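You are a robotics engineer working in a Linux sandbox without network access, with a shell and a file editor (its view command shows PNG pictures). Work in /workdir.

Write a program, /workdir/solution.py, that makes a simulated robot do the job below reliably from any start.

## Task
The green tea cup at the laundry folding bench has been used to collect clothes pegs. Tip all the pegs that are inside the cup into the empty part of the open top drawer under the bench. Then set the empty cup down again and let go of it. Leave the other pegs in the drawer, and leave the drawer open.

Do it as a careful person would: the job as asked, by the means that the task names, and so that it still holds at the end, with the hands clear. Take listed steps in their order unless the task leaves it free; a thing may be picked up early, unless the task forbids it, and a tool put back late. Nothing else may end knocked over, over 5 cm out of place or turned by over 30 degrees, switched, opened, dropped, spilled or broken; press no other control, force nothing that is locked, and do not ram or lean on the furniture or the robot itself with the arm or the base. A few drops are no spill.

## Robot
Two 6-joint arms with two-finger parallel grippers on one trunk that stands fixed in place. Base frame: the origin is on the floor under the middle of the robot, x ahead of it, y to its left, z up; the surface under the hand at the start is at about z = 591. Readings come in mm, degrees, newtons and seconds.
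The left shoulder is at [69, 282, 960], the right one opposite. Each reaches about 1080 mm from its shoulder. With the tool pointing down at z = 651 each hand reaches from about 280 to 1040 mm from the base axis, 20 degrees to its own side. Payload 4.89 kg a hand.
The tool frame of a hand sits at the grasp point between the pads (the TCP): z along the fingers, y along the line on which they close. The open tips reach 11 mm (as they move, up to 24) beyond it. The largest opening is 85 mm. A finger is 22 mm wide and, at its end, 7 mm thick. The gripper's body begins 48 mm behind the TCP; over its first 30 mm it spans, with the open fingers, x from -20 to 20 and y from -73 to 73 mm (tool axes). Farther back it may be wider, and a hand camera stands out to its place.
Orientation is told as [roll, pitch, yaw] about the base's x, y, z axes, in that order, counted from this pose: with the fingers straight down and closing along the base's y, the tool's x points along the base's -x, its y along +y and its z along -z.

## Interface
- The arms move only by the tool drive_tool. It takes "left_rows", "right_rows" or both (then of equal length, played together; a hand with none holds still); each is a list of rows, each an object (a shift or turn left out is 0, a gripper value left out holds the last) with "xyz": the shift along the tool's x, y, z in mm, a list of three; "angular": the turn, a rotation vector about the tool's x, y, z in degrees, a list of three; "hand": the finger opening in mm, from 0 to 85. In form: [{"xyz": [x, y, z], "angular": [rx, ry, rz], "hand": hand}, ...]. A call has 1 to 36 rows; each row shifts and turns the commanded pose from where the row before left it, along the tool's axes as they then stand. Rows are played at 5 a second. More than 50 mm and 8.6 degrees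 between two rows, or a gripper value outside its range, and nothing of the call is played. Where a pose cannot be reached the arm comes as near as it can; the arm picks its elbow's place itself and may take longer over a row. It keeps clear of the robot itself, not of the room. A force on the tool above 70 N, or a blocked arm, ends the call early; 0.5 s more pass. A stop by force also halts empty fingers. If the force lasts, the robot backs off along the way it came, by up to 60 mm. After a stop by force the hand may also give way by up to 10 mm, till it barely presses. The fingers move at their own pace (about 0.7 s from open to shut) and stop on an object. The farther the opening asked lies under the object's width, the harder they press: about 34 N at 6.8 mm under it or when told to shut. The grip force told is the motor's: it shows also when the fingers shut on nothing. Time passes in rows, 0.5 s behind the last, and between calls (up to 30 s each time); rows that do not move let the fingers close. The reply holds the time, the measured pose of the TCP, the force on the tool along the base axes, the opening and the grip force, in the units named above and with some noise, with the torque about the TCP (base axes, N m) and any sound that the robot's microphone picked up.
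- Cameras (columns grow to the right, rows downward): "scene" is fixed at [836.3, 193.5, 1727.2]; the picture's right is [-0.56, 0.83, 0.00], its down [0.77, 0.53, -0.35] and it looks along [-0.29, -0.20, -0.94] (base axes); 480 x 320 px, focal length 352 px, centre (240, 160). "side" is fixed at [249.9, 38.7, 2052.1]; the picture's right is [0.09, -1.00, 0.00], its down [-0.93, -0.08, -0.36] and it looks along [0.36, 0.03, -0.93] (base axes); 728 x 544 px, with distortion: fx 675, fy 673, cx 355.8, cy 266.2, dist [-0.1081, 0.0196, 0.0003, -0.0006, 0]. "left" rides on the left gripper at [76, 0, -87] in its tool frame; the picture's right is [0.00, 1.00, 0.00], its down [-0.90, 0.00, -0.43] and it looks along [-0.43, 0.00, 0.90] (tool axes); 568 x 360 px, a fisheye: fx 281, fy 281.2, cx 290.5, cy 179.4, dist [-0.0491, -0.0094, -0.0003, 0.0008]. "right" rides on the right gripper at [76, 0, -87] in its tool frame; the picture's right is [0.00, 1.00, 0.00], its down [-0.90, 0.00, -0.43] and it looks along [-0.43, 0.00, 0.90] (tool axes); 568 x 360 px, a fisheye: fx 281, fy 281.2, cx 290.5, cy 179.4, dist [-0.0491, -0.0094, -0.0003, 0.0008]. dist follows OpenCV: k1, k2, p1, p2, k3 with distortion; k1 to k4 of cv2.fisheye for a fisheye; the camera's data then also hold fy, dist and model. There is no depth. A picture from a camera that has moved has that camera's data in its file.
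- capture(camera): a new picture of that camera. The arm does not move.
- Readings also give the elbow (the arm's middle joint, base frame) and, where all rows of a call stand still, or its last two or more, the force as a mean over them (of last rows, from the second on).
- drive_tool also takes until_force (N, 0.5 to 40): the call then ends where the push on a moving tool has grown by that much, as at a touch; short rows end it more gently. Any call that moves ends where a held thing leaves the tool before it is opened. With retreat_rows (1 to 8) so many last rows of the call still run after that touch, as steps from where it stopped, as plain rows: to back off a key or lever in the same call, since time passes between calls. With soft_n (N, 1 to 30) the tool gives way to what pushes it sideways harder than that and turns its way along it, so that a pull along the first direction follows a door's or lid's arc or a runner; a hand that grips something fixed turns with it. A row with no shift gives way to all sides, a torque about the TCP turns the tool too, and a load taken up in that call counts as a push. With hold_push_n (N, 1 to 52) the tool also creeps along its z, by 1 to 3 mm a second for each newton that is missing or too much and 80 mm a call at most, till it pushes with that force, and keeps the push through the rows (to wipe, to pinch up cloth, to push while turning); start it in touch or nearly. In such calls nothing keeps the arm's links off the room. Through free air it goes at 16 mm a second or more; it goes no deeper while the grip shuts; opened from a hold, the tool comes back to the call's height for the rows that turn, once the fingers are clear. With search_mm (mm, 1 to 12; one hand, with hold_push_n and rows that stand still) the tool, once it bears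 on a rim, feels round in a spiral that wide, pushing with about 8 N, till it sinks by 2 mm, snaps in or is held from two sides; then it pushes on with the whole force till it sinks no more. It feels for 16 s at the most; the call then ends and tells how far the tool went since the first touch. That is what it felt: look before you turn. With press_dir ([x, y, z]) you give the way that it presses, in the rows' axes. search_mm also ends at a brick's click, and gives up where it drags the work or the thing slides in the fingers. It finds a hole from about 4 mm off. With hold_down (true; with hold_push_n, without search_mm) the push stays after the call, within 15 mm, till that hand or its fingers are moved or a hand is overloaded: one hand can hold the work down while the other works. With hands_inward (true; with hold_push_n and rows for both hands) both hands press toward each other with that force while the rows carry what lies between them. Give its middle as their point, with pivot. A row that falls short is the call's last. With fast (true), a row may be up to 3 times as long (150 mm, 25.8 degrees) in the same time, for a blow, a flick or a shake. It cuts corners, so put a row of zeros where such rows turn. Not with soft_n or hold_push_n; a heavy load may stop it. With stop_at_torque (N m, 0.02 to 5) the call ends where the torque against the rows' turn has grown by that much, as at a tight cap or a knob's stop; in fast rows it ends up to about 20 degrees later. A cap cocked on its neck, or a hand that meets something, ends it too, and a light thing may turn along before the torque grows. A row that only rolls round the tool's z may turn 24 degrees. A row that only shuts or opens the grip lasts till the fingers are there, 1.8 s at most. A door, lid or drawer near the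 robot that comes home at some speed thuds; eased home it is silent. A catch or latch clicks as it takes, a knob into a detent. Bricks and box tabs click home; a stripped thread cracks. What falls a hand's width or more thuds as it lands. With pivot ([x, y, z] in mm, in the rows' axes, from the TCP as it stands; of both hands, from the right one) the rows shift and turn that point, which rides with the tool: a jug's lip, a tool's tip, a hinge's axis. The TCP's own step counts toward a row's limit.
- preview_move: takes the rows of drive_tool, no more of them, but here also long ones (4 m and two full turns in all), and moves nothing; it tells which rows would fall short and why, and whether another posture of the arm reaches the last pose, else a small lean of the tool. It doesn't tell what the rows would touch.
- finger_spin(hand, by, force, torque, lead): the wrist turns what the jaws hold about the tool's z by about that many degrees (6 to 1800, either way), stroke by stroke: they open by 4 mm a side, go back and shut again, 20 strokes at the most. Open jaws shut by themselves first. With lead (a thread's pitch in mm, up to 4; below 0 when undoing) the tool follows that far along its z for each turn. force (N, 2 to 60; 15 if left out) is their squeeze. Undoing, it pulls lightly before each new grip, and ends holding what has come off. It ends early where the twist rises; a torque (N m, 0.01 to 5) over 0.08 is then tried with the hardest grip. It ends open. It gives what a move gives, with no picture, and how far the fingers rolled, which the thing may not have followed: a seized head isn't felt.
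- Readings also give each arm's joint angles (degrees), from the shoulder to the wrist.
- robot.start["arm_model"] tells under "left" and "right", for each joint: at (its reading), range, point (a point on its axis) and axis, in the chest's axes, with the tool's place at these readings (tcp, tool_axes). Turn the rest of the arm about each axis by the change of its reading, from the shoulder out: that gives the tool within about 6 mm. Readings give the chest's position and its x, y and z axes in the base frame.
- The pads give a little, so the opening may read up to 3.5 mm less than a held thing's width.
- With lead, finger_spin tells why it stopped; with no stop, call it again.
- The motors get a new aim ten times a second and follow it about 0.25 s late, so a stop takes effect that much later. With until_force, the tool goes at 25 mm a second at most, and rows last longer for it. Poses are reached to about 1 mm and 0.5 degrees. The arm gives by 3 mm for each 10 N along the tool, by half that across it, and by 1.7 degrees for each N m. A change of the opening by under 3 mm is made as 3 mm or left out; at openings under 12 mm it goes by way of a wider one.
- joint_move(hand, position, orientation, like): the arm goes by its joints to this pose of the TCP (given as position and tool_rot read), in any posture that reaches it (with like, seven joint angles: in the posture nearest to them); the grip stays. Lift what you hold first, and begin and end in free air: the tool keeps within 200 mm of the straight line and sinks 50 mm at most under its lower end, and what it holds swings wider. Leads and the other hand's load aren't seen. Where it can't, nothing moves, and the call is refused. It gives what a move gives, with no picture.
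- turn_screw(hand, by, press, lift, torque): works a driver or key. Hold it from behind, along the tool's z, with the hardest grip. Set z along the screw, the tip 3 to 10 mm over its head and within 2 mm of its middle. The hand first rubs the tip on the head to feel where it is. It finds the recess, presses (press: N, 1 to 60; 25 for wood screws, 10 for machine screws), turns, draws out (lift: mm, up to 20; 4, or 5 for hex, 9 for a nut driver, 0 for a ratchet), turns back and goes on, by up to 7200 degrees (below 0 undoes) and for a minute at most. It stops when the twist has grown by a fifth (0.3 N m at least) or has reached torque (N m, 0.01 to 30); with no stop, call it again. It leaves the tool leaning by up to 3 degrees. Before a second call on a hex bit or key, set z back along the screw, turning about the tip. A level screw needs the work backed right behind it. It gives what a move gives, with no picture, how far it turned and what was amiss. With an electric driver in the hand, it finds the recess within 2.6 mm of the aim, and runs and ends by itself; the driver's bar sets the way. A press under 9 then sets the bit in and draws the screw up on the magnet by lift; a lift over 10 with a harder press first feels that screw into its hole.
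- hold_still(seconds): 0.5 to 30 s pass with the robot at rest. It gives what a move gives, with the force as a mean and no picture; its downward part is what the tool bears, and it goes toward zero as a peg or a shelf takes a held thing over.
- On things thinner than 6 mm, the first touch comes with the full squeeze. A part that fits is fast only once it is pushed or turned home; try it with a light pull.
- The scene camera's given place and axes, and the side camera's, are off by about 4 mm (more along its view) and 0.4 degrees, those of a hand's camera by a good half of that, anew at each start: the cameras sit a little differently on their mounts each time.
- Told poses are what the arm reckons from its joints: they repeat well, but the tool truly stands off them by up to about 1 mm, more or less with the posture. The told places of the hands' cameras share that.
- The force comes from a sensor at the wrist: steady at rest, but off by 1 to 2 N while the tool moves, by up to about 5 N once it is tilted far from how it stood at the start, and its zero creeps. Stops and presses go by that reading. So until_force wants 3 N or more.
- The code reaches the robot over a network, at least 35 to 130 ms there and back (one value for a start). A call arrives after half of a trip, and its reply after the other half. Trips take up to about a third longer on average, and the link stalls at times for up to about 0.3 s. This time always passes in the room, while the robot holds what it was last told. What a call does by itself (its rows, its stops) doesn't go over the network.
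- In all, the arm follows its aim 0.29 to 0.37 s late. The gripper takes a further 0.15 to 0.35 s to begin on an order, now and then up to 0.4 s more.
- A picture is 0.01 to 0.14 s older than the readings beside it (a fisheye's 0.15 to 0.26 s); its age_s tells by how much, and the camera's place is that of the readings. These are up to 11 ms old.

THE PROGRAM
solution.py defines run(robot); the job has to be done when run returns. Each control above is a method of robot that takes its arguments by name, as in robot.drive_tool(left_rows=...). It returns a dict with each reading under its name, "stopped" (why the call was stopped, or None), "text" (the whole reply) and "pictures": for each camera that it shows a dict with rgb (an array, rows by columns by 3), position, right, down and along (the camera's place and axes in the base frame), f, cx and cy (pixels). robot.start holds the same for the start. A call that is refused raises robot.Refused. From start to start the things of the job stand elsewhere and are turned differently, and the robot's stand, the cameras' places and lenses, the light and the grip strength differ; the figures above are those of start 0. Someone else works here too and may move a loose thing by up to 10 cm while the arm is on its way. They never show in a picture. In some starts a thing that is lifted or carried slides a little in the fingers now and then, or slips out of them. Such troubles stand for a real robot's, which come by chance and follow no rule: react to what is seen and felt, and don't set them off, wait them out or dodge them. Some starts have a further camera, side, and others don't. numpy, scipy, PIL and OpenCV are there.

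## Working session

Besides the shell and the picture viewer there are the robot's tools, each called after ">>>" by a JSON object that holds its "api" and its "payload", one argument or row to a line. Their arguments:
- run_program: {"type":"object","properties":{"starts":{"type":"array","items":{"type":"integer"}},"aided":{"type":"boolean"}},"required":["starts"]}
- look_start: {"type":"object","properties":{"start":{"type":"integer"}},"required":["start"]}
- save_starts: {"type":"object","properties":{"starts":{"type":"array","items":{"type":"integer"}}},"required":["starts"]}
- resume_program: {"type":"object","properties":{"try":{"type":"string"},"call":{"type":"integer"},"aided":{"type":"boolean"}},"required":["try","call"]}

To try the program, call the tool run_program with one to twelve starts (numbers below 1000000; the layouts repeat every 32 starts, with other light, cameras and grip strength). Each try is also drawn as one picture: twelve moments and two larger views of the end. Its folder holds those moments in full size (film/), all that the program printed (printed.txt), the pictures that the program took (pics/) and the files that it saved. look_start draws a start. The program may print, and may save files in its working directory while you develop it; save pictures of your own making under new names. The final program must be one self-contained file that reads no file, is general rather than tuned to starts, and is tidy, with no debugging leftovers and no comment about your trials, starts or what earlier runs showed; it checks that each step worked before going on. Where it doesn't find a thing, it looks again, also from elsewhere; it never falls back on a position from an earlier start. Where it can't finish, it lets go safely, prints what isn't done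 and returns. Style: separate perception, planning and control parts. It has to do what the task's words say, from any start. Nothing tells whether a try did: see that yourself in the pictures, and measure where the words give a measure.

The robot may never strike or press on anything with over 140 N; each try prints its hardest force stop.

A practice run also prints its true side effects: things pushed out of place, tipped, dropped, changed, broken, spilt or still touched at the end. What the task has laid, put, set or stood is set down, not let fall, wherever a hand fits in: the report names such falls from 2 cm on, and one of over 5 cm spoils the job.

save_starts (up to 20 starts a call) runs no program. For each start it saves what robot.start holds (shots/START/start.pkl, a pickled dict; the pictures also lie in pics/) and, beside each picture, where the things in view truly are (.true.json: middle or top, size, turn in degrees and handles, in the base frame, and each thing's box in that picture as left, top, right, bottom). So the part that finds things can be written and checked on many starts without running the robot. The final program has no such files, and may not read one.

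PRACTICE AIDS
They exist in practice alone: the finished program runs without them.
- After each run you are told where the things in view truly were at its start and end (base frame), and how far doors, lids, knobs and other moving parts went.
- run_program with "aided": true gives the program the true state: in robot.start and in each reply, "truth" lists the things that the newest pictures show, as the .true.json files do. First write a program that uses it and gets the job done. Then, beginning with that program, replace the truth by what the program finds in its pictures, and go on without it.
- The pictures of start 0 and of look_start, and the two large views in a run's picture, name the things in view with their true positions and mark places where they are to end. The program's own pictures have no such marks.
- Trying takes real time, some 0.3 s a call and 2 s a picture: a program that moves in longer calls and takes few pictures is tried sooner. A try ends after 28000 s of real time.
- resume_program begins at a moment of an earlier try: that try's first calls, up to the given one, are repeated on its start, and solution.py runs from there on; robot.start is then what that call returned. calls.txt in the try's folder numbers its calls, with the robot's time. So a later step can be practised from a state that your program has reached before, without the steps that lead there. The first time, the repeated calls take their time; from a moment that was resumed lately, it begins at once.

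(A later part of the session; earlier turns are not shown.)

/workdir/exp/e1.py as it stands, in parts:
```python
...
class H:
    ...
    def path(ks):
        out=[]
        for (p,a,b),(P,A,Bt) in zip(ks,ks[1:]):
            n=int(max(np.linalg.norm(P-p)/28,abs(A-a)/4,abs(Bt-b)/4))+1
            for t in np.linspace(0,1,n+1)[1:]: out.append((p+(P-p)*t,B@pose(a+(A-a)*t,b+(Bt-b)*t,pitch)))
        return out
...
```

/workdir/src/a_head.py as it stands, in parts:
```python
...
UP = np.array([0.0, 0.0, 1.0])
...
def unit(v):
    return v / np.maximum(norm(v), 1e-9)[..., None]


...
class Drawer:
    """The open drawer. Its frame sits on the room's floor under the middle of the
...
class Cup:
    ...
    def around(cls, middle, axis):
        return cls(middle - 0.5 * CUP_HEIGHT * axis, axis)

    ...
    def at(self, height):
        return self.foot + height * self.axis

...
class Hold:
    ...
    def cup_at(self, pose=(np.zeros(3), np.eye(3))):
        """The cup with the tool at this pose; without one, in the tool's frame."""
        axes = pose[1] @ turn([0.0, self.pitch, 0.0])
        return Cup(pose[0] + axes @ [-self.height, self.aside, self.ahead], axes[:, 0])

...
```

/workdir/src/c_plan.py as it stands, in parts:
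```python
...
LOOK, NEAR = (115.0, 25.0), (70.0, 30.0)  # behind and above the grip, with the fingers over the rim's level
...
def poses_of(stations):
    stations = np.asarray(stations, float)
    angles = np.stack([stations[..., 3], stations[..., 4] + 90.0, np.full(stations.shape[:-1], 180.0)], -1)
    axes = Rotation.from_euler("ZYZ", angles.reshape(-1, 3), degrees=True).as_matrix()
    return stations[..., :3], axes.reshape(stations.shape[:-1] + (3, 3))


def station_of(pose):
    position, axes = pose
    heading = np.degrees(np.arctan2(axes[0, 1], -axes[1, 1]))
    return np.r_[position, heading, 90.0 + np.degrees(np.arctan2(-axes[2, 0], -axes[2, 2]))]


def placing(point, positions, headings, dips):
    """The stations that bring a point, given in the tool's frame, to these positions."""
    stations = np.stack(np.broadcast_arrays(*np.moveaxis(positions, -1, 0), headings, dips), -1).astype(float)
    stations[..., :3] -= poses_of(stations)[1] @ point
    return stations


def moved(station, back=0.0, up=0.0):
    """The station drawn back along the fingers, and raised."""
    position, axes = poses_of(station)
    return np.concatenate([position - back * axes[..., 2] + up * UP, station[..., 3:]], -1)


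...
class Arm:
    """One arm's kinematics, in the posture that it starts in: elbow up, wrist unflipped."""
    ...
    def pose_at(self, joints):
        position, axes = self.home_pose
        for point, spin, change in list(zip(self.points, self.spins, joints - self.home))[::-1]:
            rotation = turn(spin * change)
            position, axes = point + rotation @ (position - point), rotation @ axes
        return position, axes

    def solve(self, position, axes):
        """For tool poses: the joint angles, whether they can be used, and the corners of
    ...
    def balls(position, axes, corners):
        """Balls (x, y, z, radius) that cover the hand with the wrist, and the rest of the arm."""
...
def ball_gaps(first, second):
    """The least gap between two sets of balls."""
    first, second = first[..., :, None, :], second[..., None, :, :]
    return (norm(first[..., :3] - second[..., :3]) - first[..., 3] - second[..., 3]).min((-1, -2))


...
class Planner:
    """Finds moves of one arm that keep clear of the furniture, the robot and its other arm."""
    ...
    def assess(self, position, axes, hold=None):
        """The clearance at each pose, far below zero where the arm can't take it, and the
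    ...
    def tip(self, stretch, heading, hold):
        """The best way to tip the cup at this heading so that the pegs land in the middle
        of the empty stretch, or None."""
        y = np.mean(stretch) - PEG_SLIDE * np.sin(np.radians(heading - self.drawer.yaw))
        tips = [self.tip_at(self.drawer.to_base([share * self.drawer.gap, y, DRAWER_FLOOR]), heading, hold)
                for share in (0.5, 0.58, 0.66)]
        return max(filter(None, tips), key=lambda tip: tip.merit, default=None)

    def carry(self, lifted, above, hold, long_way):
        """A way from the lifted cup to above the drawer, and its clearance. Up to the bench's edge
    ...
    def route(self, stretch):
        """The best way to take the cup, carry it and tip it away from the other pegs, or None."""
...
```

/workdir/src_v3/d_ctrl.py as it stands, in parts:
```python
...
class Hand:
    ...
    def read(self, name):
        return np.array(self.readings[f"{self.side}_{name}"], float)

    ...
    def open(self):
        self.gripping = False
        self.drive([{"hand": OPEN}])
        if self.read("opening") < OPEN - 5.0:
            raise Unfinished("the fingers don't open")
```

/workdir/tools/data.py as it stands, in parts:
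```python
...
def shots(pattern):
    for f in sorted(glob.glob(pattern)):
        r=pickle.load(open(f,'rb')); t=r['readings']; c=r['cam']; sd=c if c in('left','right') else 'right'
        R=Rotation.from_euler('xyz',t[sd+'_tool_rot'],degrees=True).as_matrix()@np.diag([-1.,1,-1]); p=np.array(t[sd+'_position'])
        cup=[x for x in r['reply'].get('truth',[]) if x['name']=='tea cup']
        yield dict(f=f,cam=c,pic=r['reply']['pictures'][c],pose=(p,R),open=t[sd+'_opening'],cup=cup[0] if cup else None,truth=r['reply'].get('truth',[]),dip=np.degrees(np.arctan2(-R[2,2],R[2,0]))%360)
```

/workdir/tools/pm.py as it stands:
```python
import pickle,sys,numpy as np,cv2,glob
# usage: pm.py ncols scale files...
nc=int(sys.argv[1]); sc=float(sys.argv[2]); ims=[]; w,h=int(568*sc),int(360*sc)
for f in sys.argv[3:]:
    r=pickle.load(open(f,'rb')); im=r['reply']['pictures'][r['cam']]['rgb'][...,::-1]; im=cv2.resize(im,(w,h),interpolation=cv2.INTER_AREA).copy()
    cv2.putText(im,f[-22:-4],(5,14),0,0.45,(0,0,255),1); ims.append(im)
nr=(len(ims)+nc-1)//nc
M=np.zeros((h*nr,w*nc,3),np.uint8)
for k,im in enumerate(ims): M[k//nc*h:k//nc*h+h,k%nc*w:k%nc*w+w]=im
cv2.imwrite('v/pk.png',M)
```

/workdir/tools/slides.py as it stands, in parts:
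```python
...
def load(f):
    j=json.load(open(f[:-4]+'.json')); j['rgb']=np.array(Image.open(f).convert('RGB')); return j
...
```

>>> {"api": "run_program", "payload": {
  "starts": [4,6,11,13,17,22],
  "aided": true
}}

```text
start 4: the program ran to its end; ended at 119 s after 43 calls; force stops 0; side effects: none; picture: runs/023_start4/film.png
truly, at the start (base frame, mm): tea cup middle [990.0, -55.0, 911.0], turned -4.0 degrees; laundry chest top drawer middle [535.0, -45.0, 644.0], slid to 300.0 (shut 0.0, open 420.0); hand towel middle [729.0, 233.0, 853.0], its own corners [[705.0, 490.0, 854.0], [483.0, 287.0, 853.0], [751.0, -14.0, 854.0], [974.0, 190.0, 854.0]], 100% lying open
truly, at the end (base frame, mm): tea cup middle [989.0, -55.0, 911.0], turned -116.0 degrees; laundry chest top drawer middle [535.0, -45.0, 644.0], slid to 300.0 (shut 0.0, open 420.0); clothes peg middle [610.0, -174.0, 623.0], turned 174.0 degrees; hand towel middle [729.0, 233.0, 853.0], its own corners [[705.0, 490.0, 854.0], [483.0, 287.0, 853.0], [751.0, -14.0, 854.0], [974.0, 190.0, 854.0]], 100% lying open; clothes peg jaw middle [602.0, -173.0, 619.0], turned to 5.7 degrees (shut 0.0, open 17.0)
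truly, parts that move: laundry chest top drawer slides from 0 (shut) to 420 (open) mm: 300 at the start, 300 to 300 on the way, 300 at the end; clothes peg jaw turns from 0 (shut) to 17 (open) degrees: 5.7 at the start, 5.7 to 5.7 on the way, 5.7 at the end; clothes peg jaw turns from 0 (shut) to 17 (open) degrees: 5.7 at the start, 5.7 to 5.7 on the way, 5.7 at the end; clothes peg jaw turns from 0 (shut) to 17 (open) degrees: 5.6 at the start, 5.6 to 5.6 on the way, 5.6 at the end; iron heat dial turns from 0 (shut) to 270 (open) degrees: 0 at the start, 0 to 0 on the way, 0 at the end; clothes peg jaw turns from 0 (shut) to 17 (open) degrees: 5.7 at the start, 5.7 to 5.7 on the way, 5.7 at the end; clothes peg jaw turns from 0 (shut) to 17 (open) degrees: 5.6 at the start, 5.6 to 5.6 on the way, 5.6 at the end; clothes peg jaw turns from 0 (shut) to 17 (open) degrees: 5.7 at the start, 5.7 to 5.7 on the way, 5.7 at the end
FAULT drop0.55
Done: the pegs are in the drawer and the empty cup stands on the bench.
grip rescue rescue grip 25/48 25/49 empty 25/48 empty 25/47 119.3

start 6: the program ran to its end; ended at 120 s after 46 calls; force stops 0; side effects: none; picture: runs/023_start6/film.png
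truly, at the start (base frame, mm): tea cup middle [704.0, -650.0, 911.0], turned -27.0 degrees; laundry chest top drawer middle [396.0, -310.0, 644.0], slid to 300.0 (shut 0.0, open 420.0); clothes peg middle [704.0, -658.0, 907.0], turned 7.0 degrees; clothes peg middle [700.0, -659.0, 907.0], turned 6.0 degrees; clothes peg jaw middle [709.0, -658.0, 908.0], turned to 5.7 degrees (shut 0.0, open 17.0)
truly, at the end (base frame, mm): tea cup middle [705.0, -654.0, 911.0], turned 152.0 degrees; laundry chest top drawer middle [396.0, -310.0, 644.0], slid to 300.0 (shut 0.0, open 420.0); clothes peg middle [558.0, -398.0, 861.0], turned -74.0 degrees; clothes peg middle [558.0, -397.0, 865.0], turned -55.0 degrees; clothes peg jaw middle [558.0, -397.0, 856.0], turned to 5.7 degrees (shut 0.0, open 17.0); clothes peg jaw middle [558.0, -397.0, 852.0], turned to 5.6 degrees (shut 0.0, open 17.0)
truly, parts that move: laundry chest top drawer slides from 0 (shut) to 420 (open) mm: 300 at the start, 300 to 300 on the way, 300 at the end; clothes peg jaw turns from 0 (shut) to 17 (open) degrees: 5.7 at the start, 5.7 to 5.7 on the way, 5.7 at the end; clothes peg jaw turns from 0 (shut) to 17 (open) degrees: 5.7 at the start, 5.7 to 5.7 on the way, 5.7 at the end; clothes peg jaw turns from 0 (shut) to 17 (open) degrees: 5.6 at the start, 5.6 to 5.6 on the way, 5.6 at the end; clothes peg jaw turns from 0 (shut) to 17 (open) degrees: 5.7 at the start, 5.7 to 5.7 on the way, 5.7 at the end; clothes peg jaw turns from 0 (shut) to 17 (open) degrees: 5.6 at the start, 5.6 to 5.6 on the way, 5.6 at the end; iron heat dial turns from 0 (shut) to 270 (open) degrees: 0 at the start, 0 to 0 on the way, 0 at the end; clothes peg jaw turns from 0 (shut) to 17 (open) degrees: 5.7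 at the start, 5.7 to 5.7 on the way, 5.7 at the end
FAULT drop0.8
Not done: no tipped peg is seen in the empty part of the drawer. The cup was seen empty. It was seen standing.
grip rescue rescue grip 20/44 23/45 empty 26/43 empty 27/43 120.3

start 11: the program ran to its end; ended at 111 s after 43 calls; force stops 0; side effects: none; picture: runs/023_start11/film.png
truly, at the start (base frame, mm): tea cup middle [955.0, -11.0, 911.0], turned 93.0 degrees; laundry chest top drawer middle [535.0, 25.0, 644.0], slid to 300.0 (shut 0.0, open 420.0); clothes peg middle [960.0, -12.0, 908.0], turned 111.0 degrees; clothes peg middle [962.0, -16.0, 908.0], turned 111.0 degrees; hand towel middle [729.0, 303.0, 853.0], its own corners [[705.0, 561.0, 854.0], [483.0, 358.0, 853.0], [751.0, 57.0, 854.0], [974.0, 261.0, 854.0]], 100% lying open
truly, at the end (base frame, mm): tea cup middle [957.0, -14.0, 911.0], turned -28.0 degrees; laundry chest top drawer middle [535.0, 25.0, 644.0], slid to 300.0 (shut 0.0, open 420.0); clothes peg middle [606.0, -91.0, 623.0], turned 113.0 degrees; clothes peg middle [608.0, -96.0, 623.0], turned 113.0 degrees; hand towel middle [729.0, 303.0, 853.0], its own corners [[705.0, 561.0, 854.0], [483.0, 358.0, 853.0], [751.0, 57.0, 854.0], [974.0, 261.0, 854.0]], 100% lying open; clothes peg jaw middle [603.0, -83.0, 620.0], turned to 5.2 degrees (shut 0.0, open 17.0); clothes peg jaw middle [605.0, -89.0, 620.0], turned to 5.7 degrees (shut 0.0, open 17.0)
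truly, parts that move: laundry chest top drawer slides from 0 (shut) to 420 (open) mm: 300 at the start, 300 to 300 on the way, 300 at the end; clothes peg jaw turns from 0 (shut) to 17 (open) degrees: 5.7 at the start, 5.7 to 5.7 on the way, 5.7 at the end; clothes peg jaw turns from 0 (shut) to 17 (open) degrees: 5.8 at the start, 5.7 to 5.8 on the way, 5.7 at the end; clothes peg jaw turns from 0 (shut) to 17 (open) degrees: 5.6 at the start, 5.6 to 5.6 on the way, 5.6 at the end; clothes peg jaw turns from 0 (shut) to 17 (open) degrees: 5.7 at the start, 5.7 to 5.7 on the way, 5.7 at the end; clothes peg jaw turns from 0 (shut) to 17 (open) degrees: 5.6 at the start, 5.6 to 5.6 on the way, 5.6 at the end; clothes peg jaw turns from 0 (shut) to 17 (open) degrees: 6.1 at the start, 5.5 to 6.1 on the way, 5.5 at the end; clothes peg jaw turns from 0 (shut) to 17 (open) degrees: 6.3 at the start, 6.3 to 6.3 on the way, 6.3 at the end
FAULT drop0.85
Done: the pegs are in the drawer and the empty cup stands on the bench.
grip rescue rescue grip 27/51 29/52 empty 29/49 empty 37/46 111.0

start 13: the program ran to its end; ended at 34 s after 14 calls; force stops 0; side effects: yunomi tipped; picture: runs/023_start13/film.png
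truly, at the start (base frame, mm): tea cup middle [1008.0, -47.0, 911.0], turned 10.0 degrees; laundry chest top drawer middle [570.0, -10.0, 644.0], slid to 300.0 (shut 0.0, open 420.0); clothes peg middle [1013.0, -53.0, 907.0], turned 41.0 degrees; clothes peg middle [1009.0, -56.0, 907.0], turned 39.0 degrees; hand towel middle [764.0, 268.0, 853.0], its own corners [[740.0, 526.0, 854.0], [518.0, 322.0, 853.0], [787.0, 22.0, 854.0], [1009.0, 225.0, 854.0]], 100% lying open
truly, at the end (base frame, mm): tea cup middle [816.0, 13.0, 882.0], turned 23.0 degrees; laundry chest top drawer middle [570.0, -10.0, 644.0], slid to 300.0 (shut 0.0, open 420.0); clothes peg middle [819.0, 21.0, 864.0], turned 15.0 degrees; clothes peg middle [816.0, 20.0, 862.0], turned 16.0 degrees; clothes peg jaw middle [827.0, 23.0, 867.0], turned to 5.5 degrees (shut 0.0, open 17.0); clothes peg jaw middle [824.0, 23.0, 866.0], turned to 5.7 degrees (shut 0.0, open 17.0); hand towel middle [764.0, 268.0, 853.0], its own corners [[740.0, 526.0, 854.0], [518.0, 322.0, 853.0], [787.0, 24.0, 854.0], [1009.0, 225.0, 854.0]], 100% lying open; handkerchief middle [1157.0, -156.0, 873.0], its own corners [[1348.0, -148.0, 873.0], [1158.0, 29.0, 874.0], [976.0, -161.0, 873.0], [1167.0, -338.0, 874.0]], 100% lying open; ironing pad middle [1160.0, -156.0, 861.0], turned 135.0 degrees
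truly, parts that move: laundry chest top drawer slides from 0 (shut) to 420 (open) mm: 300 at the start, 300 to 300 on the way, 300 at the end; clothes peg jaw turns from 0 (shut) to 17 (open) degrees: 5.7 at the start, 5.7 to 5.7 on the way, 5.7 at the end; clothes peg jaw turns from 0 (shut) to 17 (open) degrees: 5.6 at the start, 5.6 to 5.6 on the way, 5.6 at the end; iron heat dial turns from 0 (shut) to 270 (open) degrees: 0 at the start, 0 to 0 on the way, 0 at the end; clothes peg jaw turns from 0 (shut) to 17 (open) degrees: 5.7 at the start, 5.7 to 5.7 on the way, 5.7 at the end; clothes peg jaw turns from 0 (shut) to 17 (open) degrees: 5.6 at the start, 5.6 to 5.6 on the way, 5.6 at the end; clothes peg jaw turns from 0 (shut) to 17 (open) degrees: 5.7 at the start, 5.7 to 5.7 on the way, 5.7 at the end; clothes peg jaw turns from 0 (shut) to 17 (open) degrees: 5.6 at the start, 5.6 to 5.6 on the way, 5.6 at the end
FAULT drop1.0
Not done: the cup lies on its side, and there is no clear way to take it. The pegs may still be in the cup. It wasn't seen standing at the end.
grip norescue 33.5

start 17: the program ran to its end; ended at 114 s after 42 calls; force stops 0; side effects: none; picture: runs/023_start17/film.png
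truly, at the start (base frame, mm): tea cup middle [597.0, -618.0, 911.0], turned -81.0 degrees; laundry chest top drawer middle [396.0, -310.0, 644.0], slid to 300.0 (shut 0.0, open 420.0); clothes peg middle [588.0, -610.0, 908.0], turned -66.0 degrees; clothes peg middle [586.0, -606.0, 907.0], turned -66.0 degrees; clothes peg jaw middle [590.0, -613.0, 910.0], turned to 5.9 degrees (shut 0.0, open 17.0); clothes peg jaw middle [592.0, -618.0, 911.0], turned to 5.8 degrees (shut 0.0, open 17.0)
truly, at the end (base frame, mm): tea cup middle [598.0, -621.0, 911.0], turned 87.0 degrees; laundry chest top drawer middle [396.0, -310.0, 644.0], slid to 300.0 (shut 0.0, open 420.0); clothes peg middle [363.0, -446.0, 596.0], turned -172.0 degrees; clothes peg middle [368.0, -447.0, 596.0], turned -168.0 degrees
truly, parts that move: laundry chest top drawer slides from 0 (shut) to 420 (open) mm: 300 at the start, 300 to 300 on the way, 300 at the end; clothes peg jaw turns from 0 (shut) to 17 (open) degrees: 5.9 at the start, 5.9 to 5.9 on the way, 5.9 at the end; clothes peg jaw turns from 0 (shut) to 17 (open) degrees: 5.8 at the start, 5.8 to 5.8 on the way, 5.8 at the end; clothes peg jaw turns from 0 (shut) to 17 (open) degrees: 6.1 at the start, 6.1 to 6.1 on the way, 6.1 at the end; clothes peg jaw turns from 0 (shut) to 17 (open) degrees: 6.2 at the start, 6.2 to 6.2 on the way, 6.2 at the end; clothes peg jaw turns from 0 (shut) to 17 (open) degrees: 5.5 at the start, 5.5 to 5.5 on the way, 5.5 at the end; clothes peg jaw turns from 0 (shut) to 17 (open) degrees: 5.7 at the start, 5.7 to 5.7 on the way, 5.7 at the end; clothes peg jaw turns from 0 (shut) to 17 (open) degrees: 5.7 at the start, 5.7 to 5.7 on the way, 5.7 at the end
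FAULT drop1.0
Done: the pegs are in the drawer and the empty cup stands on the bench.
grip rescue rescue grip 20/45 20/46 empty 24/45 empty 25/44 114.2

start 22: the program ran to its end; ended at 33 s after 14 calls; force stops 0; side effects: none; picture: runs/023_start22/film.png
truly, at the start (base frame, mm): tea cup middle [967.0, -54.0, 911.0], turned -11.0 degrees; laundry chest top drawer middle [535.0, -45.0, 644.0], slid to 300.0 (shut 0.0, open 420.0); clothes peg middle [977.0, -56.0, 908.0], turned 71.0 degrees; clothes peg middle [975.0, -61.0, 908.0], turned 71.0 degrees; hand towel middle [729.0, 233.0, 853.0], its own corners [[705.0, 490.0, 854.0], [483.0, 287.0, 853.0], [751.0, -14.0, 854.0], [974.0, 190.0, 854.0]], 100% lying open
truly, at the end (base frame, mm): tea cup middle [846.0, -58.0, 889.0], turned -10.0 degrees; laundry chest top drawer middle [535.0, -45.0, 644.0], slid to 300.0 (shut 0.0, open 420.0); clothes peg middle [836.0, -58.0, 886.0], turned 28.0 degrees; clothes peg middle [832.0, -60.0, 884.0], turned 28.0 degrees; clothes peg jaw middle [840.0, -56.0, 888.0], turned to 5.7 degrees (shut 0.0, open 17.0); clothes peg jaw middle [843.0, -55.0, 889.0], turned to 5.6 degrees (shut 0.0, open 17.0); hand towel middle [729.0, 233.0, 853.0], its own corners [[705.0, 490.0, 854.0], [483.0, 287.0, 853.0], [751.0, -14.0, 854.0], [974.0, 190.0, 854.0]], 100% lying open; handkerchief middle [1122.0, -191.0, 873.0], its own corners [[1313.0, -183.0, 873.0], [1122.0, -6.0, 874.0], [941.0, -197.0, 873.0], [1132.0, -373.0, 874.0]], 100% lying open; ironing pad middle [1124.0, -191.0, 861.0], turned 135.0 degrees
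truly, parts that move: laundry chest top drawer slides from 0 (shut) to 420 (open) mm: 300 at the start, 300 to 300 on the way, 300 at the end; clothes peg jaw turns from 0 (shut) to 17 (open) degrees: 5.7 at the start, 5.7 to 5.7 on the way, 5.7 at the end; clothes peg jaw turns from 0 (shut) to 17 (open) degrees: 5.6 at the start, 5.6 to 5.6 on the way, 5.6 at the end; iron heat dial turns from 0 (shut) to 270 (open) degrees: 0 at the start, 0 to 0 on the way, 0 at the end; clothes peg jaw turns from 0 (shut) to 17 (open) degrees: 5.7 at the start, 5.7 to 5.7 on the way, 5.7 at the end; clothes peg jaw turns from 0 (shut) to 17 (open) degrees: 5.6 at the start, 5.6 to 5.6 on the way, 5.6 at the end; clothes peg jaw turns from 0 (shut) to 17 (open) degrees: 5.7 at the start, 5.7 to 5.7 on the way, 5.7 at the end; clothes peg jaw turns from 0 (shut) to 17 (open) degrees: 5.6 at the start, 5.6 to 5.6 on the way, 5.6 at the end
FAULT drop0.7
Not done: there is no clear way for the arm. The pegs may still be in the cup. It was seen standing.
grip 32.6
```

```bash
cd /workdir && for s in 13 22; do tail -7 runs/023_start$s/log.txt | cut -c1-200; echo; done; grep -v "^  \[.*capture" runs/023_start6/log.txt | sed -n '19,42p' | cut -c1-170; python3 tools/pm.py 4 0.6 $(ls runs/023_start6/0*_right.pkl | sed -n '5,12p') $(ls runs/023_start4/0*_right.pkl | sed -n '5,8p') 
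```

```text
  [11] drive_tool t=30.4 10 right [795.5, -60.3, 954.4] F [0.0, -0.9, 0.7] open 85.3 0.3  
  [12] drive_tool t=31.4 1 right [795.7, -60.4, 954.6] F [-0.3, -0.6, 0.6] open 85.3 0.3  
  [13] drive_tool t=33.5 7 right [795.5, -60.4, 1069.6] F [-0.1, -0.2, -0.3] open 85.3 0.0  
  [14] capture right [([816.0, 13.0, 882.0], 83)]
search_cup [815.1  12.8 887. ] [ 49.9 -86.4   7. ]
fit_cup [816.9  11.3 886. ] [-35.2  93.3   7. ] [63.]
rescue None

  [11] drive_tool t=28.5 8 right [765.6, -73.2, 957.8] F [-0.4, 2.2, -0.7] open 84.7 0.1  
  [12] drive_tool t=29.3 1 right [764.9, -73.9, 957.8] F [-0.3, 2.3, -0.3] open 84.7 0.0  
  [13] drive_tool t=32.6 13 right [765.5, -73.4, 1070.2] F [0.2, 0.6, -0.3] open 84.7 0.1  
  [14] capture right [([846.0, -58.0, 889.0], 0)]
search_cup [844.6 -59.7 904. ] [  0.   0. 100.]
fit_cup [847.4 -57.  884.5] [  0.   0. 100.] [88.]
route pitch 24.0 grip [846.  -56.5 891.5 -20.   24. ] carry 3 tip [ 563.  -127.9  976.8  -34.5   86. ] 7 clear 22

  [12] drive_tool t=30.0 1 right [538.9, -516.8, 948.0] F [-1.0, -1.4, -0.4] open 85.1 0.1  
  [13] drive_tool t=32.1 7 right [538.8, -517.2, 1070.2] F [-0.5, -1.0, 0.1] open 85.1 0.0  
search_cup [ 571.1 -479.2  887. ] [-25.8  96.4   7. ]
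fit_cup [ 569.5 -478.3  884.9] [-30.8  94.9   7. ] [77.]
rescue grip [ 567.3 -471.7  886.9  108.   114. ] carry 3
  [15] drive_tool t=40.3 36 right [551.4, -453.7, 1031.3] F [-0.2, -0.9, 0.3] open 85.1 0.1  
  [16] drive_tool t=44.4 17 right [552.7, -426.7, 1017.3] F [-0.2, -1.1, 0.1] open 85.1 0.2  
search_cup [ 569.9 -474.4  887. ] [-25.8  96.4   7. ]
fit_cup [ 570.2 -477.2  884. ] [-17.7  98.2   7. ] [72.]
rescue grip [ 569.  -470.5  886.   100.2  114. ] carry 3
  [18] drive_tool t=46.6 6 right [564.5, -442.8, 979.8] F [-0.1, -0.2, 0.1] open 85.1 0.0  
fit_cup [ 571.4 -479.1  880.8] [-21.9  97.3   7. ] [83. 87.]
  [20] drive_tool t=54.7 36 right [569.2, -472.0, 881.5] F [-0.2, -0.5, 0.0] open 85.1 0.0  
fit_cup [ 572.4 -479.2  877.3] [-27.1  96.    7. ] [65.]
reach_round_cup True
  [22] drive_tool t=57.1 1 right [569.3, -471.9, 881.8] F [-0.1, -0.6, 0.2] open 65.5 42.3  
  [23] drive_tool t=59.6 9 right [569.3, -472.3, 926.5] F [-0.2, 0.0, -2.1] open 65.5 41.8  
  [24] drive_tool t=67.6 36 right [419.6, -404.4, 965.2] F [0.4, -0.3, -1.8] open 65.5 42.3  
  [25] drive_tool t=70.9 13 right [382.7, -387.8, 976.5] F [0.3, -0.1, -1.8] open 65.5 42.4  
measure_hold pitch 20.2 height 44.5 ahead 2.6
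sits_well True
  [27] drive_tool t=75.2 17 right [357.0, -394.2, 659.5] F [0.1, 0.0, -1.2] open 65.5 42.3  
  [28] drive_tool t=83.1 36 right [360.6, -403.9, 720.2] F [-2.0, 2.3, -3.7] open 65.5 41.6  
  [29] drive_tool t=84.4 3 right [361.5, -405.2, 727.3] F [-1.8, 2.1, -3.6] open 65.5 41.7  
```

View /workdir/v/pk.png

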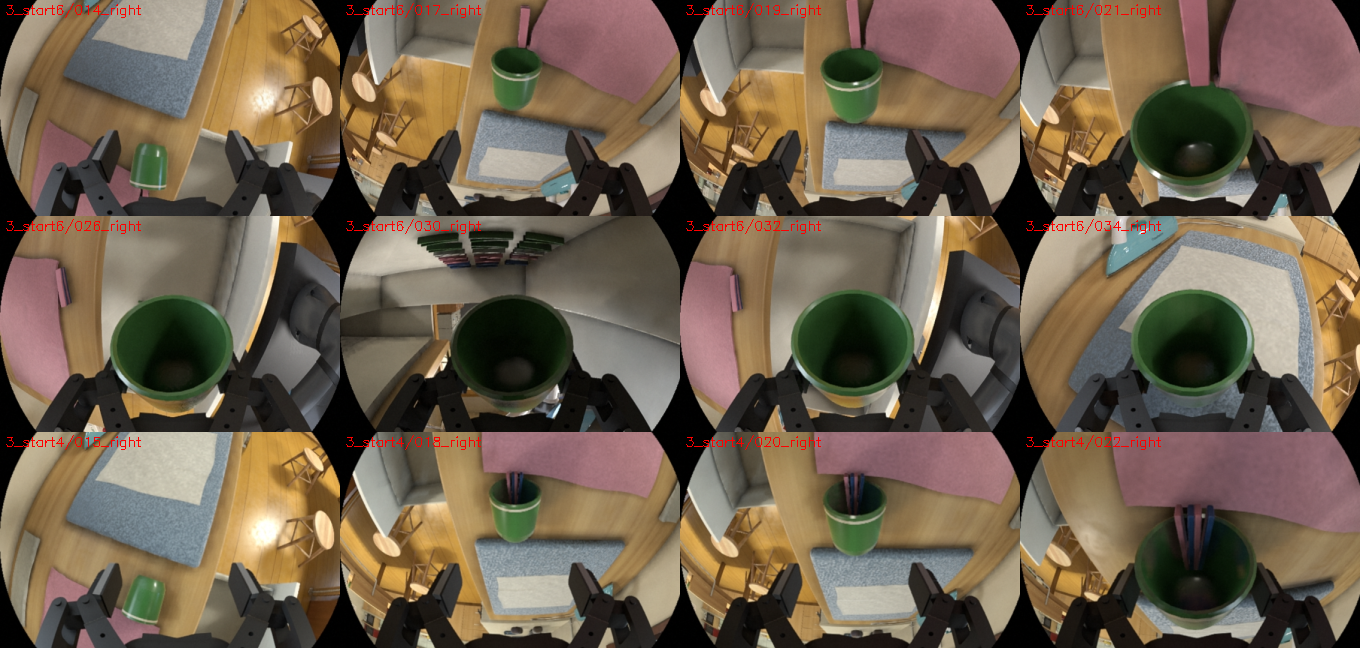

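```bash
cd /workdir && cat > tools/t49.py <<'EOF'
import sys,pickle; sys.path.insert(0,'tools'); import data
exec(open('src/a_head.py').read()+open('src/b_perc.py').read()+open('src/c_plan.py').read())
np.set_printoptions(precision=0,suppress=True,linewidth=220)
def setup(r):
    s=pickle.load(open(r+'/start.pkl','rb')); L=[l for l in open(r+'/log.txt') if l.startswith('fit_drawer')][-1].split()
    return Arm(s,'right'),Arm(s,'left'),Drawer(*map(float,L[1:5])),list(data.shots(r+'/0*_right.pkl'))[-1]
A,O,d,sh=setup('runs/023_start22'); cup=Cup.around(np.array([847.4,-57,884.5]),UP); P=Planner(A,O,d,cup)
print(station_of(sh['pose'])); joints=A.solve(*sh['pose'])[0]; pose=poses_of(moved(np.array([846,-56.5,891.5,-20,24]),*LOOK)); goal=A.solve(*pose)[0]; print(joints,goal)
shares=np.linspace(0,1,15)[1:]; pos,ax=map(np.array,zip(*[A.pose_at(joints+(goal-joints)*s) for s in shares]))
print(P.assess(pos,ax)[0], ball_gaps(np.concatenate(Arm.balls(pos,ax,A.solve(pos,ax)[2]),-2),np.array([[*cup.at(45.),48.]])), pos[:,2])
A,O,d,sh=setup('runs/023_start13'); c=Cup.around(np.array([816.9,11.3,886]),unit(np.array([-35.2,93.3,7]))); P=Planner(A,O,d,c); print(A.base)
r=Planner(A,O,d,Cup(np.array([1008,-47,872.]),UP)).route((-272,5)); hold=r.hold
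for pitch in (hold.pitch,20,12):
  for rt in (24,0):
    grip=placing(hold.cup_at().middle,c.middle,110.7,pitch+86); top=grip+[0,0,45,0,-rt]
    st=np.array([moved(grip,*LOOK),moved(grip,*NEAR),moved(grip,up=10),top]); cl,j=P.assess(*poses_of(st))
    print(pitch,cl,'elbow',j[:,2],'fold',j[:,4],'roll',j[:,5],[round(P.carry(top,r.tip.down[0],hold,lw)[1]) for lw in (0,1)])
EOF
OMP_NUM_THREADS=1 python3 tools/t49.py
```

```text
[ 766.  -73. 1070.  -30.   70.]
[  21.   35.   60.  108.  106. -131.] [  33.   47.   85.  186.  137. -151.]
[71. 70. 68. 67. 66. 60. 47. 36. 28. 23. 17. 18. 25. 37.] [111. 100.  91.  84.  78.  71.  64.  59.  55.  54.  54.  57.  62.  70.] [1058. 1047. 1037. 1028. 1019. 1011. 1003.  996.  990.  984.  978.  973.  968.  963.]
[  60. -420.  960.]
28.0 [-1000. -1000.    22.    56.] elbow [-0. -0. 23. 29.] fold [114. 114. 114.  90.] roll [101. 100.  98.  91.] [-1000, 31]
28.0 [-1000. -1000.    22.    57.] elbow [-0. -0. 23. 16.] fold [114. 114. 114. 114.] roll [101. 100.  98.  98.] [-1000, 41]
20 [-1000. -1000.    22.    57.] elbow [-0. -0. 27. 31.] fold [106. 106. 106.  82.] roll [97. 96. 95. 88.] [-1000, 30]
20 [-1000. -1000.    22.    57.] elbow [-0. -0. 27. 21.] fold [106. 106. 106. 106.] roll [97. 96. 95. 95.] [-1000, 39]
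12 [-1000. -1000.    23.    58.] elbow [-0.  6. 30. 34.] fold [98. 98. 98. 74.] roll [94. 93. 93. 86.] [-1000, 29]
12 [-1000. -1000.    23.    58.] elbow [-0.  6. 30. 25.] fold [98. 98. 98. 98.] roll [94. 93. 93. 93.] [-1000, 36]
```

```bash
cd /workdir && ls && wc -l src/*.py && cat src/a_head.py && cat tools/build.sh tools/fbuild.py
```

```text
__pycache__
exp
pics
runs
shots
solution.py
solution_v2.py
solution_v3.py
src
src_v1
src_v2
src_v3
start0
tools
v
  149 src/a_head.py
  337 src/b_perc.py
  350 src/c_plan.py
  107 src/d_ctrl.py
  278 src/e_job.py
 1221 total
"""Tip the clothes pegs out of the green cup into the empty part of the open drawer.

The parts are: geometry, perception (drawer, cup, pegs), planning (arm model,
clearances, route), control (rows for the arm) and the job that ties them together.
Lengths are in mm and angles in degrees, in the base frame unless told otherwise.
"""
import itertools
from contextlib import suppress
from dataclasses import astuple, dataclass

import cv2
import numpy as np
from scipy import ndimage
from scipy.spatial.transform import Rotation

# The chest of drawers; heights are above the room's floor.
BENCH_TOP, BENCH_UNDERSIDE, BENCH_DEPTH = 850.0, 820.0, 600.0
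FRONT_TOP, FRONT_THICKNESS, FRONT_HALF_WIDTH = 817.0, 18.0, 318.0
WALL_TOP, WALL_THICKNESS, BOX_HALF_WIDTH = 706.0, 12.0, 298.0
DRAWER_FLOOR = 591.0

# The cup's outside as (height above its foot, radius), and its mouth.
CUP_PROFILE = np.array([[1.0, 21.0], [8.0, 28.0], [18.0, 30.5], [45.0, 32.0], [76.0, 34.5], [78.0, 33.5]])
CUP_HEIGHT, CUP_RADIUS, MOUTH_RADIUS = 78.0, 34.5, 30.5
GRIP_HEIGHT = 46.0  # above the cup's foot: the middle of its straight wall
LYING_TILT, LYING_HEIGHT = 86.0, 32.0  # of its axis and of its middle when it rests on that wall

# The hand and the wrist as balls (x, y, z, radius) in the tool's frame.
FINGER_BALLS = np.array(
    [[0, side * y, z, radius] for side in (-1, 1)
     for y, z, radius in ((44, 6, 13), (44, -12, 13), (50, -34, 22), (50, -58, 23), (48, -78, 23))]
    + [[0, 0, -74, 27]], float)
HAND_BALLS = np.concatenate(
    [FINGER_BALLS, [[85, 0, -102, 24], [55, 0, -115, 12]],
     [[-40, y, z, 15] for y in (-10, 10) for z in (-92, -115)],
     [[0, 0, z, 41] for z in (-110, -140, -170, -200, -235, -262)]])

UP = np.array([0.0, 0.0, 1.0])
TOOL_DOWN = np.diag([-1.0, 1.0, -1.0])


# ---------------------------------------------------------------- geometry

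def norm(v):
    return np.linalg.norm(v, axis=-1)


def unit(v):
    return v / np.maximum(norm(v), 1e-9)[..., None]


def dot(a, b):
    return (a * b).sum(-1)


def wrap(angle):
    return (angle + 180.0) % 360.0 - 180.0


def angle_about(axis, a, b):
    """The signed angle from a to b as seen along the axis."""
    return np.degrees(np.arctan2(dot(np.cross(a, b), axis), dot(a, b) - dot(a, axis) * dot(b, axis)))


def turn(vector):
    """The matrix of a rotation vector."""
    return Rotation.from_rotvec(vector, degrees=True).as_matrix()


def turn_between(a, b):
    """The rotation vector, in a's axes, that takes the axes a to the axes b."""
    return Rotation.from_matrix(a.T @ b).as_rotvec(degrees=True)


def circle(count):
    angles = np.linspace(0.0, 2.0 * np.pi, count, endpoint=False)
    return np.stack([np.cos(angles), np.sin(angles)], -1)


def across(axis):
    """Two unit vectors square to the axis and to each other."""
    first = unit(np.cross(axis, np.eye(3)[np.argmin(np.abs(axis))]))
    return np.array([first, np.cross(axis, first)])


@dataclass
class Drawer:
    """The open drawer. Its frame sits on the room's floor under the middle of the
    front's outer face, with x toward the bench and y to the left."""
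    x: float
    y: float
    yaw: float
    gap: float  # from the front's outer face to the bench's edge

    @property
    def axes(self):
        return turn(self.yaw * UP)

    def to_base(self, points):
        return np.asarray(points) @ self.axes.T + [self.x, self.y, 0.0]

    def from_base(self, points):
        return (np.asarray(points) - [self.x, self.y, 0.0]) @ self.axes


@dataclass
class Cup:
    foot: np.ndarray  # the middle of its underside
    axis: np.ndarray  # from the foot toward the mouth

    @classmethod
    def around(cls, middle, axis):
        return cls(middle - 0.5 * CUP_HEIGHT * axis, axis)

    @property
    def middle(self):
        return self.at(0.5 * CUP_HEIGHT)

    @property
    def stands(self):
        return self.axis[2] > 0.9

    def at(self, height):
        return self.foot + height * self.axis

    def rings(self, profile, count=48):
        spokes = circle(count) @ across(self.axis)
        return np.concatenate([self.at(height) + radius * spokes for height, radius in profile])


@dataclass
class Hold:
    """How the cup sits in the fingers."""
    pitch: float  # the fingers' angle below level when the cup is upright
    height: float = GRIP_HEIGHT  # of the TCP above the cup's foot
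    ahead: float = 1.5  # how far the cup's axis lies beyond the TCP
    aside: float = 0.0  # and how far along the jaws' line

    def cup_at(self, pose=(np.zeros(3), np.eye(3))):
        """The cup with the tool at this pose; without one, in the tool's frame."""
        axes = pose[1] @ turn([0.0, self.pitch, 0.0])
        return Cup(pose[0] + axes @ [-self.height, self.aside, self.ahead], axes[:, 0])

    @property
    def lip(self):
        """The point of the rim that is farthest from the hand, in the tool's frame."""
        return self.cup_at().at(CUP_HEIGHT) + CUP_RADIUS * turn([0.0, self.pitch, 0.0])[:, 2]


#!/bin/bash
cd /workdir
cat src/a_head.py src/b_perc.py src/c_plan.py src/d_ctrl.py src/e_job.py > solution.py
[ "$1" = dev ] && cat tools/devwrap.py >> solution.py
python3 -m py_compile solution.py && wc -l solution.py
import sys,pickle,subprocess
subprocess.run(['/workdir/tools/build.sh','dev'])
F={tuple(pickle.load(open(f'/workdir/shots/{a.split("=")[0]}/start.pkl','rb'))['right_position']):a.split('=')[1] for a in sys.argv[1:]}
open('/workdir/solution.py','a').write(f'_FAULTS={F!r}\n'+open('/workdir/tools/faults.py').read())
```

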